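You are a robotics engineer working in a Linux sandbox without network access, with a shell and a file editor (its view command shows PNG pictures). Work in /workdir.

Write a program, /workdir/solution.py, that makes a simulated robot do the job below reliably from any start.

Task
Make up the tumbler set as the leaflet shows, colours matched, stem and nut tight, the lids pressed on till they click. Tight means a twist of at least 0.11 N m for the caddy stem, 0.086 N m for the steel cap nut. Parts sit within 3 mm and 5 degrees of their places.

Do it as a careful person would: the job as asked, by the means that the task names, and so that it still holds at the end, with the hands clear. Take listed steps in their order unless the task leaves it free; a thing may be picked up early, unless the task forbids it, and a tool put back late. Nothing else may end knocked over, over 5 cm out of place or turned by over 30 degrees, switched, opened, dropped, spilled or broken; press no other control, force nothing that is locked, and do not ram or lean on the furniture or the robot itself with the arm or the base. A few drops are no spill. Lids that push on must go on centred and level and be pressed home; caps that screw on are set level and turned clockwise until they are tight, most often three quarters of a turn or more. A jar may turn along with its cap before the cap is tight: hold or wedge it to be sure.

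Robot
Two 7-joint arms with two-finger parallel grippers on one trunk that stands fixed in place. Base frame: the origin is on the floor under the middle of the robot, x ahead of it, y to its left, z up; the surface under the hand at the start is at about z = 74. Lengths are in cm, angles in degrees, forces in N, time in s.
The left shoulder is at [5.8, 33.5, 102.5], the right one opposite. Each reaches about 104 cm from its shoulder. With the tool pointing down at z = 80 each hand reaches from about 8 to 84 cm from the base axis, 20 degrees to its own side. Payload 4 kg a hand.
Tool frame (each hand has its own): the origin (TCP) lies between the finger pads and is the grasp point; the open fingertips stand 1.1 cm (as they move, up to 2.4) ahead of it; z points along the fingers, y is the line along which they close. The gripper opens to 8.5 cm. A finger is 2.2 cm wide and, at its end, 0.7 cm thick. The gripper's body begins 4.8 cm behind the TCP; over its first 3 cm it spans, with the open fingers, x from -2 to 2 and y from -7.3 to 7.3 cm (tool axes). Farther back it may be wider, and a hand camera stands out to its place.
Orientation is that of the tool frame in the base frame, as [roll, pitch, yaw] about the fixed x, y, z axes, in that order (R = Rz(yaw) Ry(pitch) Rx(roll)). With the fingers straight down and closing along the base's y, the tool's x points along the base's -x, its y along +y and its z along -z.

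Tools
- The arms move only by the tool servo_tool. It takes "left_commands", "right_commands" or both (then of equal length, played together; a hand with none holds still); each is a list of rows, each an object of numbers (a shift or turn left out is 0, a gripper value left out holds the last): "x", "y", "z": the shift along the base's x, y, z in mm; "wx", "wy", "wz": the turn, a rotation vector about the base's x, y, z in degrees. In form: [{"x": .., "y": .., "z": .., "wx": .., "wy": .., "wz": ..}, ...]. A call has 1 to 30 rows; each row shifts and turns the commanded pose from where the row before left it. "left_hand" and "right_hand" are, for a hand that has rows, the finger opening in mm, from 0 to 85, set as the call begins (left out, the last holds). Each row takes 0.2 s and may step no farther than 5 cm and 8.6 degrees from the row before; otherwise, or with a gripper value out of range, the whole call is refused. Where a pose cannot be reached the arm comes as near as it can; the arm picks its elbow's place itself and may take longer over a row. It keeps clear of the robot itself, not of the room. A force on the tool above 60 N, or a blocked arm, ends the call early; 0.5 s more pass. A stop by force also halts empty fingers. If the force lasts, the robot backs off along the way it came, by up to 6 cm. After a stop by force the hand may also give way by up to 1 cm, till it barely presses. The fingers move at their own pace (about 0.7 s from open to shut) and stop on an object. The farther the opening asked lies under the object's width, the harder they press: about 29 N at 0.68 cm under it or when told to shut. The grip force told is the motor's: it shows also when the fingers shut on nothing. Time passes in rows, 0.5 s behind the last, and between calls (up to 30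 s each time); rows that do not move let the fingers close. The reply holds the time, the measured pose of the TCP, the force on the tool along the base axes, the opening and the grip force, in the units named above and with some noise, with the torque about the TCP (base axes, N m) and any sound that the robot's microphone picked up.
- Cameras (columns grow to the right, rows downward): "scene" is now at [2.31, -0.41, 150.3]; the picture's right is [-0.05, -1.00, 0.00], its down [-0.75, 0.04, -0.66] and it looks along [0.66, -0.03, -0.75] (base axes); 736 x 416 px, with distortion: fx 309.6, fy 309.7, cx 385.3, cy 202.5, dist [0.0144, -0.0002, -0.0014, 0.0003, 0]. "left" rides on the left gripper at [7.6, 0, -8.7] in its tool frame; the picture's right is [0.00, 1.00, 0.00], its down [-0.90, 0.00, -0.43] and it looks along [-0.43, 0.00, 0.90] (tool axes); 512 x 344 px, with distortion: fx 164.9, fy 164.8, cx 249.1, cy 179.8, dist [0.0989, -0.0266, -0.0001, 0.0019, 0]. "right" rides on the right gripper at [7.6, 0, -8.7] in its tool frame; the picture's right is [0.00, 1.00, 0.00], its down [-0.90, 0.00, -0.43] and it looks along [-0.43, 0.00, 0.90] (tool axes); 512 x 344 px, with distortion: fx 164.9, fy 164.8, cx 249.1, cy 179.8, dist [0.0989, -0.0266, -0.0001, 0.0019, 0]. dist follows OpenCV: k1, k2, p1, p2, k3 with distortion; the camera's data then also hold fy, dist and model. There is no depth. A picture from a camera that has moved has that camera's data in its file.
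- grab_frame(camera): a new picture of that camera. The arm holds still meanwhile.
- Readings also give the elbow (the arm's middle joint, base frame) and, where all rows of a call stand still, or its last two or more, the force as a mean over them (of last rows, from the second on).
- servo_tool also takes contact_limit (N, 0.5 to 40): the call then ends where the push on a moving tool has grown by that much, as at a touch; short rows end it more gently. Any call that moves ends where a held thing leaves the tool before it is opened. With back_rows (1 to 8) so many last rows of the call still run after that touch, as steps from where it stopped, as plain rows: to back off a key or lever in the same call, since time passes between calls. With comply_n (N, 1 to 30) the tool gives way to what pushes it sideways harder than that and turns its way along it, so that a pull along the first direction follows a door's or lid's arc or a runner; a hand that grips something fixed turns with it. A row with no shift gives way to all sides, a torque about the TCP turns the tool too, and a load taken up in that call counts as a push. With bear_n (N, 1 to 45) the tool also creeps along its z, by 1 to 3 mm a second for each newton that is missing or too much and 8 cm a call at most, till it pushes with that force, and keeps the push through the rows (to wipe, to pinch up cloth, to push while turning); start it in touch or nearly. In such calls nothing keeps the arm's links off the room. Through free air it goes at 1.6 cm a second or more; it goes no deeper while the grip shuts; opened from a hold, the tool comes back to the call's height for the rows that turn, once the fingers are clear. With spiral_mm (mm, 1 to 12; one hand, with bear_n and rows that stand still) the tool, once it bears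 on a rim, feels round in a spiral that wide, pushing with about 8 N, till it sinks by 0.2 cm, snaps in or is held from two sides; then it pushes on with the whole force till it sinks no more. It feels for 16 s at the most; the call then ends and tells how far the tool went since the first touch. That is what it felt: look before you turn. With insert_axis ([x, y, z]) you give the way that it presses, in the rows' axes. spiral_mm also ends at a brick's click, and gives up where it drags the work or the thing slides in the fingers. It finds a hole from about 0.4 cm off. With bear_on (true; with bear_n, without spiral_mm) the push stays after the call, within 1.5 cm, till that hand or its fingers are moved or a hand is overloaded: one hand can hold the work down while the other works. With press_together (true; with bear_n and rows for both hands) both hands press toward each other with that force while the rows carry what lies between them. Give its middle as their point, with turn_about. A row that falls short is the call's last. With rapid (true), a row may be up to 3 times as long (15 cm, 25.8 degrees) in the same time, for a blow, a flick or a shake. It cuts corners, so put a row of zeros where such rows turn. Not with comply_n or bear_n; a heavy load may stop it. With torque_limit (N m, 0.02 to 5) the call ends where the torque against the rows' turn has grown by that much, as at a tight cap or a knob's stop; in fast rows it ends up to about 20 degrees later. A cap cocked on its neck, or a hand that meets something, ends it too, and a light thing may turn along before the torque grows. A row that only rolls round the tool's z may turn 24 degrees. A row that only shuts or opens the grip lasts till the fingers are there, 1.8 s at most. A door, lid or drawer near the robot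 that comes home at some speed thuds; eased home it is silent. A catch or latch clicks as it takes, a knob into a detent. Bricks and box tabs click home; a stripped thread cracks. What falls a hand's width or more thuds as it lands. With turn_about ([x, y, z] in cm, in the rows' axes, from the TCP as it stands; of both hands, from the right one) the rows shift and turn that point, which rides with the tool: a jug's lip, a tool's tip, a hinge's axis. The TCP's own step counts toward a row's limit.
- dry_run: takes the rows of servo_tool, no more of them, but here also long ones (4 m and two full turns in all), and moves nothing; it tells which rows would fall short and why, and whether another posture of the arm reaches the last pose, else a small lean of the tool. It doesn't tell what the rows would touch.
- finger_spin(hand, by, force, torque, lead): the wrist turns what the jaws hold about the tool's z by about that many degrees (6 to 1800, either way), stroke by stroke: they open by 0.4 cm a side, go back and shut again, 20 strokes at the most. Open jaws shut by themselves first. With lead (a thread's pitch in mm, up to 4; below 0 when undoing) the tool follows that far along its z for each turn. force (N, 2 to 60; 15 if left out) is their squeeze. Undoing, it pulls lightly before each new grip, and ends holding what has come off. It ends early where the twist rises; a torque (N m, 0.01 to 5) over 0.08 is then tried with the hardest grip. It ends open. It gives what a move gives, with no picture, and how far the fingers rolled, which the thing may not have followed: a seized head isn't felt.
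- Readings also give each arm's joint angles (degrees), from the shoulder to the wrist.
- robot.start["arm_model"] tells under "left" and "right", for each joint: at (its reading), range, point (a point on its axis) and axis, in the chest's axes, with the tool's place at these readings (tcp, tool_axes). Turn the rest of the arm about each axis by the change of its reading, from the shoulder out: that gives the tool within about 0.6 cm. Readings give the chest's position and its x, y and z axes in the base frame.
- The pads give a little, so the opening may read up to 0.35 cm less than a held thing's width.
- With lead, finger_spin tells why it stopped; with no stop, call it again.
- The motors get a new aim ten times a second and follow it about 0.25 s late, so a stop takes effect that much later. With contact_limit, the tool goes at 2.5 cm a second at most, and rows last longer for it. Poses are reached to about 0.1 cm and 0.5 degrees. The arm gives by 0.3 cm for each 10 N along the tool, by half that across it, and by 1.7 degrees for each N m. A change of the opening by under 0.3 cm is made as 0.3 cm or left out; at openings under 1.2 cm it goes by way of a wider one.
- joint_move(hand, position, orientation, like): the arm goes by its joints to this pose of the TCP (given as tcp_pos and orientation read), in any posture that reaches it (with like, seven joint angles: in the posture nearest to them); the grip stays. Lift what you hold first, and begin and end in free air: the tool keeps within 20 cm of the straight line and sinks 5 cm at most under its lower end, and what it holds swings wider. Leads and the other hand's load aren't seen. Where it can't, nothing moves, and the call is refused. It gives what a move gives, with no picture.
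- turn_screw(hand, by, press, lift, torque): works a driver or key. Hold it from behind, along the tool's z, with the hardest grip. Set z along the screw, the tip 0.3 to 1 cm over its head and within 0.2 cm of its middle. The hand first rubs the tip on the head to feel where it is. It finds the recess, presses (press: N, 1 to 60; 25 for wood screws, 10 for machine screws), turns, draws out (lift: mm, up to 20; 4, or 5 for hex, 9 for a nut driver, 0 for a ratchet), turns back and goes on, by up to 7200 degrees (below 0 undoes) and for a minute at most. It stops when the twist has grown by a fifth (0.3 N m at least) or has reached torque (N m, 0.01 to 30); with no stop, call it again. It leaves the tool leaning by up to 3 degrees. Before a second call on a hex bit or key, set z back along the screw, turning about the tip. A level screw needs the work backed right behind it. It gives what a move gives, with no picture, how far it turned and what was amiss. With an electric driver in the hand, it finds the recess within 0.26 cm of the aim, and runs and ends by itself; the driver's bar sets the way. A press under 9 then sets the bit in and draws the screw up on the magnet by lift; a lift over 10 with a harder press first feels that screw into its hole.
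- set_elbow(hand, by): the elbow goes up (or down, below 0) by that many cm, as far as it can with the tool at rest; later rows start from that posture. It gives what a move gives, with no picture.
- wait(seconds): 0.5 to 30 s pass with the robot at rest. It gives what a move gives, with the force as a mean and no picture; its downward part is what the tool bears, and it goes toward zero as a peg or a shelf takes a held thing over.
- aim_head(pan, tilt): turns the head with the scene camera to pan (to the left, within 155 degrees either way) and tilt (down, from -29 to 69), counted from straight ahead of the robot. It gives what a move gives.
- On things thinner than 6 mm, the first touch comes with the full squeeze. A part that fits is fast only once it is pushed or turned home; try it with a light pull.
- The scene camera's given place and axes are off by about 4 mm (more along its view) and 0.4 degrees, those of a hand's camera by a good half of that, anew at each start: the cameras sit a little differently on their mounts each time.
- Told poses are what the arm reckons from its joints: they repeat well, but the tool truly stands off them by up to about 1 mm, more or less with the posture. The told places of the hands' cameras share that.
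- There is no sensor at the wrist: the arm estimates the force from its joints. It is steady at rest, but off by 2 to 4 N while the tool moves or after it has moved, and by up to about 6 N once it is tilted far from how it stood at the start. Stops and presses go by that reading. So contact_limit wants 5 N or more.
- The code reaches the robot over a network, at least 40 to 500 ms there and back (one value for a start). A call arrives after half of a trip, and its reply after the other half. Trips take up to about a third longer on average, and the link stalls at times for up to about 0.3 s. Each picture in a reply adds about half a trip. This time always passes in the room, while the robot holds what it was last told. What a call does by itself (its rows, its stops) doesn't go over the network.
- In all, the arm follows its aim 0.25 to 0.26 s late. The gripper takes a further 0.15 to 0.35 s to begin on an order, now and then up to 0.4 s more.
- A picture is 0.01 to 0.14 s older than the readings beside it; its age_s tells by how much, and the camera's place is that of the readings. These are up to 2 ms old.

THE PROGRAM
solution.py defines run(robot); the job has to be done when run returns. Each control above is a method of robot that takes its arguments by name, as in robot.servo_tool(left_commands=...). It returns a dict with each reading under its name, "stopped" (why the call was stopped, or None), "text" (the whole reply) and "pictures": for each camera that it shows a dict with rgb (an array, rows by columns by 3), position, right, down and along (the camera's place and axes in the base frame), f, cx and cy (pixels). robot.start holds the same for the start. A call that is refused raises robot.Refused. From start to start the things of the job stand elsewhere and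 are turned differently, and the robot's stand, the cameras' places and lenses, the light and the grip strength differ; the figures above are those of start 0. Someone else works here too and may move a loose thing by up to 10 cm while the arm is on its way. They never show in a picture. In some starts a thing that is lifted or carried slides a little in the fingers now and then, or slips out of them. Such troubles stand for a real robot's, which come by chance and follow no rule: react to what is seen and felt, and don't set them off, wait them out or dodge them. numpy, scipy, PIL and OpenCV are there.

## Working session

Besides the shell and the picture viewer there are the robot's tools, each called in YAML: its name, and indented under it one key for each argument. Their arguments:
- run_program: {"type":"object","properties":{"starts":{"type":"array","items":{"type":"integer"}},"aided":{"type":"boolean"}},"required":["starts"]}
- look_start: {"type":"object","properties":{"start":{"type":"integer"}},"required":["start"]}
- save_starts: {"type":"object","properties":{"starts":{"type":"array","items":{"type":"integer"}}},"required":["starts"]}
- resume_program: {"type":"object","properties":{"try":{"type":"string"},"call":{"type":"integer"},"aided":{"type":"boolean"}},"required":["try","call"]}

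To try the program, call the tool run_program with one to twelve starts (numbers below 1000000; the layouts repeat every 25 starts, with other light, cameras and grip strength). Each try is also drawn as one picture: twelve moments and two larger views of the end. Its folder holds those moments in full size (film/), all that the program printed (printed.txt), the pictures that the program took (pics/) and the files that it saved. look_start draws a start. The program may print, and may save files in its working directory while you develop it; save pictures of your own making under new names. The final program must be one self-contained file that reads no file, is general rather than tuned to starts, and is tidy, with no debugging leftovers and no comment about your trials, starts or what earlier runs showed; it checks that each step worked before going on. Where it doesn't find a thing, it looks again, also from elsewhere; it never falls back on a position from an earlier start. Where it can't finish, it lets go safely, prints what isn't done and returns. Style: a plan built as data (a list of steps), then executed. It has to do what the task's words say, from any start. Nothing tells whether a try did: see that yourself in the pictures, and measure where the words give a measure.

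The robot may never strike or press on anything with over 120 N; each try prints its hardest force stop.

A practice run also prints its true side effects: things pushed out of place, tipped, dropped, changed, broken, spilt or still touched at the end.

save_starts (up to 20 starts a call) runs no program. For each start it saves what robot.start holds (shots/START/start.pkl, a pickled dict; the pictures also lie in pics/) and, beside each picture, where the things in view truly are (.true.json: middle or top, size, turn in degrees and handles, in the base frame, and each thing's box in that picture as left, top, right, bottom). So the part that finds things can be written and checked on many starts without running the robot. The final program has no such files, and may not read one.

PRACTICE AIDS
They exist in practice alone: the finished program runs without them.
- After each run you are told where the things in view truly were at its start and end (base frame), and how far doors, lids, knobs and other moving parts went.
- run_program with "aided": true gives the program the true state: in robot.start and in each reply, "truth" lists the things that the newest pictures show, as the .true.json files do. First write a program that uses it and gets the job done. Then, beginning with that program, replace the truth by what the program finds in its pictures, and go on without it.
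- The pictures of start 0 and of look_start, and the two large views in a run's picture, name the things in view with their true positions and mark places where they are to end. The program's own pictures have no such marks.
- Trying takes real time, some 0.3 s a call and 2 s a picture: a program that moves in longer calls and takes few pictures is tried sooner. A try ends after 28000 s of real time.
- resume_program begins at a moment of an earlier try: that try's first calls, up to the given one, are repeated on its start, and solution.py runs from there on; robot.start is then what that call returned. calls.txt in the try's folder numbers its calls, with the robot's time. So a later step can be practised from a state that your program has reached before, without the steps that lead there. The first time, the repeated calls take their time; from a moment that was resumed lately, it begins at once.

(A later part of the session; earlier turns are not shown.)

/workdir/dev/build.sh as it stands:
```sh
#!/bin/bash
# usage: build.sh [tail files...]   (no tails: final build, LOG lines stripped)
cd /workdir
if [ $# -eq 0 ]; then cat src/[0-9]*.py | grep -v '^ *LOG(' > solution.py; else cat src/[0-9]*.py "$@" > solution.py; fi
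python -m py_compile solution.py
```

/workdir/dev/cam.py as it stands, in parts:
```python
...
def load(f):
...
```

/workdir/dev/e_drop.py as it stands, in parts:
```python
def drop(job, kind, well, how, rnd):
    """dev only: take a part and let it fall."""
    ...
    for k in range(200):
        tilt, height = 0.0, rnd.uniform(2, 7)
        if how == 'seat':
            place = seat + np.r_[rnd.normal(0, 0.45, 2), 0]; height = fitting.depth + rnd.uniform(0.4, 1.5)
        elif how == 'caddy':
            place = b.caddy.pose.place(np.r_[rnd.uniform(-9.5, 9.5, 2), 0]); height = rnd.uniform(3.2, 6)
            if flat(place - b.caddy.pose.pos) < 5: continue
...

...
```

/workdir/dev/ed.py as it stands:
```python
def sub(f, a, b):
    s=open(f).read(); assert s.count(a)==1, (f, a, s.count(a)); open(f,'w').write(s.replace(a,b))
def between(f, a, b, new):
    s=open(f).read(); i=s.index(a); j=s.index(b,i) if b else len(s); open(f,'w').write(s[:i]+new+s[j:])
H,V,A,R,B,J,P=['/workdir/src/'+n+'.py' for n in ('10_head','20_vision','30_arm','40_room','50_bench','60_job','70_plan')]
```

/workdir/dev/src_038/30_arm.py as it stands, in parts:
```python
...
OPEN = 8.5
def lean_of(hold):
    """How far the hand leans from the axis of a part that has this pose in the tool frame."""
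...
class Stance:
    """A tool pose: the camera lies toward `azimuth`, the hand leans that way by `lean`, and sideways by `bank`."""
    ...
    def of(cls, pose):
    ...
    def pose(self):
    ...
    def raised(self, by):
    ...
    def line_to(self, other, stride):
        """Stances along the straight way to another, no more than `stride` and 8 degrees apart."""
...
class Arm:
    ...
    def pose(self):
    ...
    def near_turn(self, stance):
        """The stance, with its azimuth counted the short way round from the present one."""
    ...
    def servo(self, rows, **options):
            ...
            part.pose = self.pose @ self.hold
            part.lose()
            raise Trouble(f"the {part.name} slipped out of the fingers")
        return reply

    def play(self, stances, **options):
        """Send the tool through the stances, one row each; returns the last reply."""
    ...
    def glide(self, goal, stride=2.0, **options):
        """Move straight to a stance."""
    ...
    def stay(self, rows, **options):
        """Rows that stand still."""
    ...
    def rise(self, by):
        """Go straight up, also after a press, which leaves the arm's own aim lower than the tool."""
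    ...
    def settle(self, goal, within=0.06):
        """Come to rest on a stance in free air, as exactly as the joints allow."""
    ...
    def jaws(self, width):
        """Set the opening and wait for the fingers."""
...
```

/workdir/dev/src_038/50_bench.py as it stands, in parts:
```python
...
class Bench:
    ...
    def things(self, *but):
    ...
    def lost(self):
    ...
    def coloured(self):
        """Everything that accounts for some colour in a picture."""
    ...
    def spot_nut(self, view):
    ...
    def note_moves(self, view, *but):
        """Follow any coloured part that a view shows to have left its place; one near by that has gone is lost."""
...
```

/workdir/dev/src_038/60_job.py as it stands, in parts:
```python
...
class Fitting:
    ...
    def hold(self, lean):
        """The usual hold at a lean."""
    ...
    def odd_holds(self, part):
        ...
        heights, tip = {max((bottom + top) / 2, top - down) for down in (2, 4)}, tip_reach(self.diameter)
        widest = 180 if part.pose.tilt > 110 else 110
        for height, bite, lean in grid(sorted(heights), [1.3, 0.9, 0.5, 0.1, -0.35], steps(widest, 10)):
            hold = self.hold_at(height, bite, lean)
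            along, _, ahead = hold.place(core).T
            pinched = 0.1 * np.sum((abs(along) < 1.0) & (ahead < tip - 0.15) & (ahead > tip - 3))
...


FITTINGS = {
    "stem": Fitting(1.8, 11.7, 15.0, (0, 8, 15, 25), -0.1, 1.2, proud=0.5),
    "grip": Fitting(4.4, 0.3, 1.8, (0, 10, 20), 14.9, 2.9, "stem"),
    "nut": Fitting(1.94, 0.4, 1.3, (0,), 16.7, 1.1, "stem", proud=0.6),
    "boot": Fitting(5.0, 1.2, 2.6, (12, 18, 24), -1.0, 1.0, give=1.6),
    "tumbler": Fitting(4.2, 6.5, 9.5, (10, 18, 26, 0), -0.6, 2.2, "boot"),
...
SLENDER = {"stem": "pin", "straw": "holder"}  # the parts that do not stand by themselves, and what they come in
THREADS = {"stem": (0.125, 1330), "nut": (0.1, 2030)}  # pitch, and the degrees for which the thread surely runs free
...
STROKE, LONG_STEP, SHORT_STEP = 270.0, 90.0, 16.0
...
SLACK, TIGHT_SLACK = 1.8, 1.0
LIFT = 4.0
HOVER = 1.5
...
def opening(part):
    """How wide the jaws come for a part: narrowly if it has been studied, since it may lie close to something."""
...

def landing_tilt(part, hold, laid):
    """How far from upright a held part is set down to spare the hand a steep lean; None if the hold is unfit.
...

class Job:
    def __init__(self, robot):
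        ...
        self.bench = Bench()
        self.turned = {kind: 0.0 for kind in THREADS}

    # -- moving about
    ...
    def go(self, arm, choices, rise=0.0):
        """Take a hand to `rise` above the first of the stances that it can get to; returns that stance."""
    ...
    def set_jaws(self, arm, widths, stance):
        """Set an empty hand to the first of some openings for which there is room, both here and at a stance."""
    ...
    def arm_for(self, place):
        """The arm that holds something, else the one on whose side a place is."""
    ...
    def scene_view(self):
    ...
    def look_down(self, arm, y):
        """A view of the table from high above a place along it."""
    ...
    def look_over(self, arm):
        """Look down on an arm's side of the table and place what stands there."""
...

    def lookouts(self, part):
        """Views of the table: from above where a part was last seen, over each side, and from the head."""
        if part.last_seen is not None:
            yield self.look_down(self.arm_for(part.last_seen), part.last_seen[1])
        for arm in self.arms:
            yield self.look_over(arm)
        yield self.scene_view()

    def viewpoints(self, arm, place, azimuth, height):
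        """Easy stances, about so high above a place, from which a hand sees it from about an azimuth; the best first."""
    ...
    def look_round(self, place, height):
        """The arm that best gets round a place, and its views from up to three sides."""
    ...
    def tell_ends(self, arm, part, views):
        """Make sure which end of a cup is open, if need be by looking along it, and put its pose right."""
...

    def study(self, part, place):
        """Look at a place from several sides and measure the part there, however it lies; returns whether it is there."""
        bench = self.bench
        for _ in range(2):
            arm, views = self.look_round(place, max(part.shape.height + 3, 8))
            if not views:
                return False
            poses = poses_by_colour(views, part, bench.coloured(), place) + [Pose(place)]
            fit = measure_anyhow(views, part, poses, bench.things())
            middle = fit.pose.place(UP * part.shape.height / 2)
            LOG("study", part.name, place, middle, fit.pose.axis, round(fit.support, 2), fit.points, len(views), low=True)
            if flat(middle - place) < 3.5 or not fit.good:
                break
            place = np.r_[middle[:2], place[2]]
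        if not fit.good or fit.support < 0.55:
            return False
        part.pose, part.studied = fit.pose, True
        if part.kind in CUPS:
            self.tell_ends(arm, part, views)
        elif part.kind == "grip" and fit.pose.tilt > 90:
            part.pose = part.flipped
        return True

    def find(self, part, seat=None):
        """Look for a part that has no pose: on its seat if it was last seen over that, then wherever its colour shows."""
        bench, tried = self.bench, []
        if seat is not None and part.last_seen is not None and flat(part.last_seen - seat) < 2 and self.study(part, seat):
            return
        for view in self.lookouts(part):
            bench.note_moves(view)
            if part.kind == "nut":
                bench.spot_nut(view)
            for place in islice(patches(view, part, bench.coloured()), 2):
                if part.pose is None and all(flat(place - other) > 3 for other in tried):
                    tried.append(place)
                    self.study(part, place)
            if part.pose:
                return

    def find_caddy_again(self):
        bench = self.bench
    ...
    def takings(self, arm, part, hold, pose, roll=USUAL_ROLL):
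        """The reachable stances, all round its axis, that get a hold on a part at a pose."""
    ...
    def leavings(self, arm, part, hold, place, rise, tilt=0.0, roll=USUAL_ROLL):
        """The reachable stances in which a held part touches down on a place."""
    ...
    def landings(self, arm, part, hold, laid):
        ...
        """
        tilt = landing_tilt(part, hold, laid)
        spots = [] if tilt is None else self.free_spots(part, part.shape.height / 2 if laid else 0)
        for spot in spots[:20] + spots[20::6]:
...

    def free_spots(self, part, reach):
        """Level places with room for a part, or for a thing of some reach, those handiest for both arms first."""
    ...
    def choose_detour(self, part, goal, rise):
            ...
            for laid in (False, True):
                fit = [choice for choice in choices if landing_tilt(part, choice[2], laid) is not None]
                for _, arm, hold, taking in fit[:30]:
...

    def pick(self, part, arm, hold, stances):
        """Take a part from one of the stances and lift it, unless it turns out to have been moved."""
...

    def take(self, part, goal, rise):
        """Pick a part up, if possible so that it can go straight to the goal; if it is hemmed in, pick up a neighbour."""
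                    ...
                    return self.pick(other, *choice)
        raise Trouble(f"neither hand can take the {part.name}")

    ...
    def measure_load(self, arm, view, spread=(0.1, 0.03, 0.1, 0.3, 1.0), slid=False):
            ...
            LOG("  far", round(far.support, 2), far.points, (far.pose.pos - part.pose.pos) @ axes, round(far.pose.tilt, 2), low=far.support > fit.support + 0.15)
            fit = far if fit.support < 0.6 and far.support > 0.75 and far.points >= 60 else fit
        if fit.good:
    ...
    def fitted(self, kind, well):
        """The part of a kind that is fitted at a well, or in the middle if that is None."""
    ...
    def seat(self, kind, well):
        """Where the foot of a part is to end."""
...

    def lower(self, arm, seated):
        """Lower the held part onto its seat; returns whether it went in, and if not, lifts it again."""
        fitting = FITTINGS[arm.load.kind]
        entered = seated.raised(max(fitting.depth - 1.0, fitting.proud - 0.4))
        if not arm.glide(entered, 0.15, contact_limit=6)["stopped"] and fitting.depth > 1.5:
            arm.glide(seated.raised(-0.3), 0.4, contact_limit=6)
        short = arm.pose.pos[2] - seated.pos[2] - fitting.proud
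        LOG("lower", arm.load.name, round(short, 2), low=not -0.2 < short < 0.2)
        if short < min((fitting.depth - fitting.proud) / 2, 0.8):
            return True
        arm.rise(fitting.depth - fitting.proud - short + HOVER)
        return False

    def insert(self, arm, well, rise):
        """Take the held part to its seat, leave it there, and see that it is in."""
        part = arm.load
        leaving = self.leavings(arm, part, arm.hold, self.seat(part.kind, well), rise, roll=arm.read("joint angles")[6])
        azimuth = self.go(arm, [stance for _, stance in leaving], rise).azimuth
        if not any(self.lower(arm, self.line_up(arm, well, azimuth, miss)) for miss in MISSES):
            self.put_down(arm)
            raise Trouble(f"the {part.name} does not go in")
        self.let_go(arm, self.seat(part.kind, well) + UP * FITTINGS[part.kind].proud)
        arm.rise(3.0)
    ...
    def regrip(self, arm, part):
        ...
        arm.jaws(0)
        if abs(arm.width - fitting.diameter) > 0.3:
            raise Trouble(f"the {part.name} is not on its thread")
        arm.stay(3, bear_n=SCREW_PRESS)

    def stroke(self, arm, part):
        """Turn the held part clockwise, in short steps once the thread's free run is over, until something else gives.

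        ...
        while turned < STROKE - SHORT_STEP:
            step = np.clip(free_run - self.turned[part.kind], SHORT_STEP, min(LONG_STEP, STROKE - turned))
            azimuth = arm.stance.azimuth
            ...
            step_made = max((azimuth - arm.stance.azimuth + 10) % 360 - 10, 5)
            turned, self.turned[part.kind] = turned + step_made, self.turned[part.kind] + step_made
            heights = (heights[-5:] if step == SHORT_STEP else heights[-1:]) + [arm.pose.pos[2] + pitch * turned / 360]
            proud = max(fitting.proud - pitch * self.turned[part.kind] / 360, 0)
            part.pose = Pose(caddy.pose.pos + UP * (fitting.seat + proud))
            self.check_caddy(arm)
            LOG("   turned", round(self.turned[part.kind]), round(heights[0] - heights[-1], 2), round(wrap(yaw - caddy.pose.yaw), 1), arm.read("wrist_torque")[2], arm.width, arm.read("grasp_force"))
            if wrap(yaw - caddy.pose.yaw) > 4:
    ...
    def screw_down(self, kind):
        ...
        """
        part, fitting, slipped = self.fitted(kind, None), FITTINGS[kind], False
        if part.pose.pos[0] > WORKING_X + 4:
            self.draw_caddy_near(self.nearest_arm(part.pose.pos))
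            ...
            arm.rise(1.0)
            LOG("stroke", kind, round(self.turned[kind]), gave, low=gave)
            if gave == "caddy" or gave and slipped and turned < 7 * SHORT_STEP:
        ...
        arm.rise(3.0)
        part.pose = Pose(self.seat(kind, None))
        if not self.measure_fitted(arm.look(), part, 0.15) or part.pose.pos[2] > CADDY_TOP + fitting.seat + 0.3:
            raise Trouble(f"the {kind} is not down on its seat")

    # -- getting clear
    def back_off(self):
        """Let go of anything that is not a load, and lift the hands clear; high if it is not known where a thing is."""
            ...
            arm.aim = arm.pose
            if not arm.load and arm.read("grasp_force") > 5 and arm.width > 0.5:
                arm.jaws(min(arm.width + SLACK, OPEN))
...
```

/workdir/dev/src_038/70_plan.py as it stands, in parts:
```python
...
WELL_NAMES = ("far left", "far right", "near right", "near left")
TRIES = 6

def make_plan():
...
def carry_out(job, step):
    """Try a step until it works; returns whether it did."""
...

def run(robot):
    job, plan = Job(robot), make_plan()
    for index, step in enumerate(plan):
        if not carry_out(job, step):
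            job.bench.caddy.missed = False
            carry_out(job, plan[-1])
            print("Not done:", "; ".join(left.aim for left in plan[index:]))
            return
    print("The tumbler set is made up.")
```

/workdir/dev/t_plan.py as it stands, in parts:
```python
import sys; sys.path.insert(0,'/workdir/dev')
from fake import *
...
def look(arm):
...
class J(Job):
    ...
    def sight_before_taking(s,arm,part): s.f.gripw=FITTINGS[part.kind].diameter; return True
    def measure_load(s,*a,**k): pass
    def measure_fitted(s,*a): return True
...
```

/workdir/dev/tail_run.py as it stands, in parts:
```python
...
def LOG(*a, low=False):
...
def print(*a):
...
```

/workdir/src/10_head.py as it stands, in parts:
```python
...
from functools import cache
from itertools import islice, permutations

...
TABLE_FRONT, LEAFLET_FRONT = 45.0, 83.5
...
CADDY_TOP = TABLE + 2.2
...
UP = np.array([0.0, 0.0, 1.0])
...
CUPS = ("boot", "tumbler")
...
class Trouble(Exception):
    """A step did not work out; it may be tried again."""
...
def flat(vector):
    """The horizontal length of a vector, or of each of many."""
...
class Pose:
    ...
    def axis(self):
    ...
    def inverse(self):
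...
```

```bash
cd /workdir && cat > /tmp/p2.py <<'EOF'
import sys; sys.path.insert(0,'/workdir/dev')
from ed import *
sub(J,'        self.turned = {kind: 0.0 for kind in THREADS}\n','')
between(J,'    def study(self','    def find_caddy_again','''    def study(self, part, place):
        """Look at a place from several sides and measure the part there, however it lies; returns whether it is there."""
        bench, poses = self.bench, [Pose(place)]
        for _ in range(2):
            arm, views = self.look_round(place, max(part.shape.height + 3, 8))
            if not views:
                return False
            fit = measure_anyhow(views, part, poses_by_colour(views, part, bench.coloured(), place) + poses, bench.things())
            middle, poses = fit.pose.place(UP * part.shape.height / 2), [fit.pose]
            LOG("study", part.name, place, middle, fit.pose.axis, round(fit.support, 2), fit.points, len(views), low=True)
            if not fit.good or not TABLE_FRONT - 2 < middle[0] < LEAFLET_FRONT + 1:
                return False
            if flat(middle - place) < 3.5:
                break
            place = np.r_[middle[:2], place[2]]
        if fit.support < 0.55:
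            return False
        part.pose, part.studied = fit.pose, True
        if part.kind in CUPS:
            self.tell_ends(arm, part, views)
        elif part.kind == "grip" and fit.pose.tilt > 90:
            part.pose = part.flipped
        return True

    def find(self, part, seat=None):
        """Look for a part that has no pose: on its seat if it was last seen over that, then wherever its colour shows.

        The nut shows badly on its seat; whether it is there is felt when it is gripped for screwing.
        """
        bench, tried = self.bench, []
        if seat is not None and part.last_seen is not None and flat(part.last_seen - seat) < 2:
            if part.kind == "nut":
                part.pose = Pose(seat + UP * FITTINGS[part.kind].proud)
            if part.pose or self.study(part, seat):
                return
        for view in self.lookouts(part):
            bench.note_moves(view)
            if part.kind == "nut":
                bench.spot_nut(view)
            for place in islice(patches(view, part, bench.coloured()), 2):
                if part.pose is None and all(flat(place - other) > 3 for other in tried):
                    tried.append(place)
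                    self.study(part, place)
            if part.pose:
                return

''')
between(J,'    def lookouts(self','    def viewpoints','''    def lookouts(self, part):
        """Views of the table: from above where a part was last seen or the caddy, over each side, and from the head."""
        place = self.bench.caddy.pose.pos if part.last_seen is None else part.last_seen
        yield self.look_down(self.arm_for(place), place[1])
        for arm in self.arms:
            yield self.look_over(arm)
        yield self.scene_view()

''')
between(J,'    def pick(self','    def take(self','''    def grip(self, arm, part, stance):
        """Come down to a stance and shut the jaws on a part."""
        fitting = FITTINGS[part.kind]
        arm.jaws(opening(part))
        arm.glide(stance.raised(0.5), 0.6, contact_limit=10)
        if arm.pose.pos[2] > stance.pos[2] + 0.9:
            part.lose()
            raise Trouble(f"the fingers met something on their way to the {part.name}")
        arm.settle(stance)
        arm.jaws(0)
        LOG("grip", part.name, arm.side, stance.values, arm.width, arm.read("grasp_force"), low=part.studied)
        if not fitting.diameter - fitting.give - 0.45 < arm.width < fitting.diameter + 0.3:
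            part.lose()
            raise Trouble(f"the jaws missed the {part.name}")

    def grip_crosswise(self, arm, part, hold, stance):
        """Grip a part anew at right angles, which centres it between the pads both ways; returns the new stance."""
        part.pose = stance.pose @ hold
        arm.jaws(opening(part))
        arm.rise(LIFT)
        stances = [other for _, other in self.takings(arm, part, hold, part.pose, arm.read("joint angles")[6])]
        stances.sort(key=lambda other: abs(other.pose.rot[:, 1] @ stance.pose.rot[:, 1]) // 0.25)
        stance = self.go(arm, stances, LIFT)
        self.grip(arm, part, stance)
        return stance

    def pick(self, part, arm, hold, stances):
        """Take a part from one of the stances and lift it, unless it turns out to have been moved."""
        fitting, before = FITTINGS[part.kind], part.pose
        self.set_jaws(arm, (OPEN, opening(part)), stances[0].raised(LIFT))
        stance = self.go(arm, stances, LIFT)
        if not self.sight_before_taking(arm, part):
            return
        stance = arm.near_turn(Stance.of(part.pose @ before.inverse() @ stance.pose))
        spread = (0.2, 0.03, 0.2, 0.3, 2.0) if part.studied else (0.3, 0.03, 0.001, 0.001, 0.001)
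        self.grip(arm, part, stance)
        if part.kind == "nut" and abs(lean_of(hold)) < 1:
            stance, spread = self.grip_crosswise(arm, part, hold, stance), (0.03, 0.03, 0.001, 0.001, 0.001)
        part.squash = min(1.0, (arm.width + 0.1) / fitting.diameter) if fitting.give else 1.0
        arm.load, arm.hold, arm.held_width, part.turned = part, arm.pose.inverse() @ stance.pose @ hold, arm.width, 0.0
        arm.hold.pos[1] = 0.0
        self.measure_load(arm, arm.look(), spread)
        arm.play(stance.line_to(stance.raised(1.0), 0.3) + stance.raised(1.0).line_to(stance.raised(LIFT), 0.6))

''')
sub(J,'''        raise Trouble(f"neither hand can take the {part.name}")''','''        part.lose()
        raise Trouble(f"neither hand can take the {part.name}")''')
sub(J,'fit = far if fit.support < 0.6 and far.support > 0.75 and far.points >= 60 else fit','fit = far if far.support > max(fit.support + 0.2, 0.55) and far.points >= 50 else fit')
between(J,'    def lower(self','    def insert(self','''    def lower(self, arm, seated):
        """Lower the held part onto its seat; returns whether it went in, and if not, lifts it again.

        The grip has so little play on the rod that it may have to feel for it. A threaded part that meets nothing has
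        missed its thread.
        """
        def short():
            return arm.pose.pos[2] - seated.pos[2] - fitting.proud

        part, fitting = arm.load, FITTINGS[arm.load.kind]
        entered = seated.raised(max(fitting.depth - 1.0, fitting.proud - 0.5))
        if not arm.glide(entered, 0.15, contact_limit=6)["stopped"] and fitting.depth > 1.5:
            arm.glide(seated.raised(-0.3), 0.4, contact_limit=6)
        if part.kind == "grip" and short() > 0.8:
            arm.stay(2, bear_n=8, spiral_mm=8, insert_axis=[0, 0, -1])
        LOG("lower", part.name, round(short(), 2), low=not -0.2 < short() < 0.2)
        if (-0.35 if part.kind in THREADS else -math.inf) < short() < min((fitting.depth - fitting.proud) / 2, 0.8):
            return True
        arm.rise(fitting.depth - fitting.proud - short() + HOVER)
        return False

''')
sub(J,'''        if abs(arm.width - fitting.diameter) > 0.3:
            raise Trouble(f"the {part.name} is not on its thread")
''','''        if abs(arm.width - fitting.diameter) > 0.3:
            if arm.width < fitting.diameter - 0.5:
                self.bench.caddy.parts.remove(part)
                part.pose = part.last_seen = None
            raise Trouble(f"the {part.name} is not on its thread")
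''')
sub(J,'np.clip(free_run - self.turned[part.kind], SHORT_STEP','np.clip(free_run - part.turned, SHORT_STEP')
sub(J,'turned, self.turned[part.kind] = turned + step_made, self.turned[part.kind] + step_made','turned, part.turned = turned + step_made, part.turned + step_made')
sub(J,'pitch * self.turned[part.kind] / 360','pitch * part.turned / 360')
sub(J,'round(self.turned[part.kind])','round(part.turned)')
sub(J,'round(self.turned[kind])','round(part.turned)')
sub(J,'''        part, fitting, slipped = self.fitted(kind, None), FITTINGS[kind], False
''','''        if not self.fitted(kind, None):
            self.fit(kind)
        part, fitting, slipped = self.fitted(kind, None), FITTINGS[kind], False
''')
sub(J,'''        part.pose = Pose(self.seat(kind, None))
        if not self.measure_fitted(arm.look(), part, 0.15) or part.pose.pos[2] > CADDY_TOP + fitting.seat + 0.3:
            raise Trouble(f"the {kind} is not down on its seat")
''','''        if part.turned < THREADS[kind][1]:
            raise Trouble(f"the {kind} binds before it is down on its seat")
        part.pose = Pose(self.seat(kind, None))
''')
EOF
python /tmp/p2.py && bash dev/build.sh dev/tail_run.py && echo ok; cat dev/plan_all.sh; sed -n 1,60p dev/t_plan.py
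```

```text
ok
cd /workdir; export OMP_NUM_THREADS=1 OPENBLAS_NUM_THREADS=1
(timeout 560 python dev/t_plan.py 4 2 1 3 5 6 > /tmp/a.txt 2>&1 &  timeout 560 python dev/t_plan.py 7 8 9 10 11 12 > /tmp/b.txt 2>&1; wait); cat /tmp/a.txt /tmp/b.txt | cut -c1-700
import sys; sys.path.insert(0,'/workdir/dev')
from fake import *
import lib
def look(arm):
    if arm.load: arm.load.pose=arm.pose@arm.hold
Arm.look=look
class J(Job):
    def check_caddy(s,arm): pass
    def sight_before_taking(s,arm,part): s.f.gripw=FITTINGS[part.kind].diameter; return True
    def measure_load(s,*a,**k): pass
    def measure_fitted(s,*a): return True
    def let_go(s,arm,foot):
        p=arm.load; s.log+=f' {p.colour[0]}{p.kind[0]}:{arm.side[0]}{arm.stance.lean:.0f}/{arm.stance.azimuth%360:.0f}'; Job.let_go(s,arm,foot)
    def put_down(s,*a): s.log+=' *'; Job.put_down(s,*a)
Bench.caddy_sighted=lambda *a:True; Bench.knocked_out=lambda *a:False
st=Fake.servo_tool
def servo(s,**k):
    if k.get('contact_limit')==5:
        for h in s.C:
            if h+'_commands' in k: k[h+'_commands']=k[h+'_commands'][:-3]
    for h in s.C:
        if k.get(h+'_hand')==0: k[h+'_hand']=10*s.gripw
    r=st(s,**k); r['text']='snap'; r.update({h+'_grasp_force':0 for h in s.C}); return r
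Fake.servo_tool=servo
import copy; rt=Room.route; T=[]; ALL=[]
def route(*a):
    t=time.process_time(); r=rt(*a); T.append((round(time.process_time()-t,1),r and len(r))); ALL.append(copy.deepcopy((a,r))); return r
Room.route=route
for n in map(int,[a for a in sys.argv[1:] if a!='-v']):
    VERBOSE[0]='-v' in sys.argv; T.clear()
    t0=time.time(); f=Fake(n); f.scene=pic(f'/workdir/runs/005_start{n}/x_scene.pkl'); job=J(f); job.f=f; job.log=''; job.survey(); b=job.bench
    b.part('nut').pose=spot(handview(f'/workdir/runs/005_start{n}/x_r0.pkl'),b.part('nut'),list(b.trays.values()),b.things())[0]
    try:
        for arm in job.arms[::-1]:
            inward = unit((arm.chain.shoulder - b.caddy.pose.pos) * [1, 1, 0])
            for height, swing, lean in CALIBRATION_VIEWS:
                job.go(arm, [Stance(b.caddy.pose.pos + back * inward + UP * height, 180 + arm.chain.outward * swing, lean) for back in (2, 5, 8, 11)])
            if arm.side=='right': job.draw_caddy_near(arm)
        for step in make_plan()[1:]:
            if step.action is Job.screw_down: continue
            try: step.action(job,*step.arguments)
            except Trouble as e:
                job.log+=f' [{step.aim}: {e}]'
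                if step.action is Job.fit:
                    part=job.part_for(step.arguments[0],(step.arguments+(None,))[1]); part.pose=Pose(job.seat(part.kind,(step.arguments+(None,))[1])); b.caddy.parts.append(part)
                for a in job.arms: a.load=None
    except Trouble as e: job.log+=f' [{e}]'
    print(n,job.log,f'calls {f.calls} clock {f.clock:.0f} cpu {time.time()-t0:.0f} routes {len(T)} {sum(t for t,_ in T):.0f}s', 'failed',sum(not t[1] for t in T),flush=True); dump(ALL,f'/tmp/routes{n}.pkl'); ALL.clear()
```

```bash
cd /workdir && cat > /tmp/p3.py <<'EOF'
import sys; sys.path.insert(0,'/workdir/dev')
from ed import *
sub(J,'''        if abs(arm.width - fitting.diameter) > 0.3:
            if arm.width < fitting.diameter - 0.5:
                self.bench.caddy.parts.remove(part)
                part.pose = part.last_seen = None
            raise''','''        if arm.width < fitting.diameter - 0.5:
            self.bench.caddy.parts.remove(part)
            part.pose = part.last_seen = None
        if abs(arm.width - fitting.diameter) > 0.3:
            arm.jaws(fitting.diameter + SLACK)
            raise''')
sub(J,'arm.read("grasp_force") > 5 and arm.width > 0.5','arm.read("grasp_force") > 5 and arm.width > 0.2')
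sub(J,'''        widest = 180 if part.pose.tilt > 110 else 110
''','''        widest = 180 if part.pose.tilt > 110 else 110
        if part.pose.tilt > 110 and part.shape.height < 3:
            heights |= {min(heights) - 0.5, min(heights) - 1.0}
''')
between(J,'def landing_tilt(','class Job:','''def landing_tilts(part, hold, laid):
    """The tilts from upright at which a held part may be set down to spare the hand a steep lean.

    Unless the part is to be `laid` on its side, they are small enough for it to drop onto its foot.
    """
    lean, middle = abs(lean_of(hold)), part.shape.height / 2
    tipping = max(math.degrees(math.atan2(radius, middle - bottom))
                  for radius, bottom, _ in part.shape.sections if bottom < middle)
    if part.kind in SLENDER:
        tilts = [] if laid else [0.0]
    elif laid:
        tilts = [np.clip(lean - 50, 75, 90)] if lean >= 70 else []
    else:
        tilts = sorted({np.clip(lean - 32, 0, share * tipping) for share in (0.45, 0.85)})
    return [-math.copysign(tilt, lean_of(hold)) for tilt in tilts if lean - tilt <= 80]


''')
between(J,'''        tilt = landing_tilt(part, hold, laid)
''','    def free_spots','''        tilts = landing_tilts(part, hold, laid)
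        spots = self.free_spots(part, part.shape.height / 2 if laid else 0) if tilts else []
        for tilt, spot in product(tilts, spots[:20] + spots[20::6]):
            leaving = self.leavings(arm, part, hold, spot, LIFT if part.kind in SLENDER else HOVER, tilt)
            stances = [stance for _, stance in leaving if not laid or (stance.pose @ hold).axis[0] < 0.35]
            if len(stances) > 1:
                yield spot, tilt, stances

''')
sub(J,'if landing_tilt(part, choice[2], laid) is not None]','if landing_tilts(part, choice[2], laid)]')
sub(H,'from itertools import islice, permutations','from itertools import islice, permutations, product')
EOF
python /tmp/p3.py; export OMP_NUM_THREADS=1; (timeout 500 python dev/t_fallen.py 2 lid 180 4 > /tmp/a.txt 2>&1 & timeout 500 python dev/t_fallen.py 5 nut 90 3 > /tmp/b.txt 2>&1; timeout 300 python dev/t_fallen.py 5 nut 180 2 >> /tmp/b.txt 2>&1; wait); cat /tmp/a.txt /tmp/b.txt | cut -c1-300
```

```text
teal lid [56. 18. 75.] [ 0.  0. -1.]  pick l L-60b0/233 lam120 h-0.4 * t73 tl:l47/40 pick l L-51b0/40 lam22 h3.1 t0 tl:l22/100 cpu 24
green lid [ 50. -20.  75.] [-0. -0. -1.]  pick l L-60b-0/17 lam120 h-0.4 * t73 gl:l47/40 pick l L-43b0/40 lam30 h3.1 * t0 gl:l30/150 pick r L8b-0/150 lam8 h3.0 t0 gl:r8/350 cpu 37
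green lid [ 52. -25.  75.] [ 0. -0. -1.]  pick l L40b0/158 lam-140 h-0.8 * t73 gl:l-67/230 pick l L-43b0/50 lam30 h3.1 * t0 gl:l30/150 pick r L8b-0/150 lam8 h3.0 t0 gl:r8/350 cpu 39
orange lid [66. 21. 75.] [-0. -0. -1.]  pick l L-60b-0/292 lam120 h-0.4 * t73 ol:l47/40 pick l L-51b0/40 lam22 h3.1 t0 ol:l22/230 cpu 24
nut [69. 20. 75.] [-1.  -0.1  0. ]  pick l L-0b-0/200 lam-0 h8.7 * t0 tt:l-0/180 pick l L20b-0/186 lam-70 h1.3 * t38 sn:l-32/260 pick r L-18b0/80 lam20 h3.0 * t0 sn:r20/110 pick r L-0b-0/120 lam-0 h2.8 * t0 sn:r0/120 [the nut does not go in] cpu 21
nut [ 56. -33.  75.] [-0.7  0.7  0. ]  pick r L20b-0/138 lam-70 h1.3 * t38 sn:r-32/70 pick l L-18b0/250 lam20 h3.0 * t0 sn:l20/250 pick r L-0b-0/120 lam-0 h2.8 * t0 sn:r0/120 [the nut does not go in] cpu 14
nut [ 59. -33.  75.] [1.  0.3 0. ]  pick r L20b-0/18 lam-70 h1.3 * t38 sn:r-32/70 pick l L-18b0/250 lam20 h3.0 * t0 sn:l20/250 pick r L-0b-0/120 lam-0 h2.8 * t0 sn:r0/120 [the nut does not go in] cpu 20
nut [69. 20. 75.] [-0. -0. -1.]  pick l L-0b-0/200 lam-0 h8.7 * t0 tt:l-0/180 pick l L-0b-0/190 lam-0 h3.3 * [there is no place to set the green boot down] cpu 117
nut [ 56. -33.  75.] [-0.  0. -1.]  pick r L-0b-0/120 lam-0 h2.8 * t0 pl:r-0/180 [neither hand can take the nut] cpu 121
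```

```bash
cd /workdir
python - <<'EOF'
s=open('/workdir/dev/e_drop.py').read()
s=s[:s.index('def run(robot)')]
s=s.replace("        tilt, height = 0.0, rnd.uniform(2, 7)\n","        tilt, height = rnd.uniform(-8, 8) * (how != 'seat'), rnd.uniform(3, 9)\n")
s=s.replace("height = rnd.uniform(3.2, 6)","height = rnd.uniform(3.2, 6) + (9 if kind in ('grip', 'nut', 'lid') else 0)")
s+='''def run(robot):
    job, plan = Job(robot), make_plan(); rnd = np.random.default_rng(int(100 * robot.start['left_tcp_pos'][0]))
    hows = dict(stem=['flat', 'flat', 'caddy', 'seat'], grip=['flat', 'rim', 'caddy', 'seat'], nut=['flat', 'flat', 'caddy', 'seat'],
                lid=['flat', 'rim', 'caddy', 'seat'], straw=['flat', 'flat', 'caddy', 'seat'])
    wells = list(rnd.permutation(4)[:2]); failed = set()
    if not carry_out(job, plan[0]): return
    for step in plan[1:-1]:
        well = step.arguments[-1] if isinstance(step.arguments[-1], int) else None
        if well in failed or well not in wells + [None] or step.arguments == ('nut',) and step.action is Job.screw_down: continue
        if step.action is Job.fit and step.arguments[0] in hows:
            try: drop(job, step.arguments[0], well, rnd.choice(hows[step.arguments[0]]), rnd)
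            except Trouble as e: LOG('drop trouble', e, low=True); job.back_off()
        if not carry_out(job, step):
            print('FAILED', step.aim); failed.add(well)
            for p in job.bench.lost(): p.last_seen = None
            if any(a.load for a in job.arms): return
    carry_out(job, plan[-1])
'''
open('/workdir/dev/e_drop2.py','w').write(s)
EOF
sed -i 's/^TRIES = 6/TRIES = 6/' src/70_plan.py; (echo; echo 'TRIES = 3') > /tmp/t3.py; bash dev/build.sh dev/tail_run.py dev/e_drop2.py /tmp/t3.py
```

```text
(no output)
```

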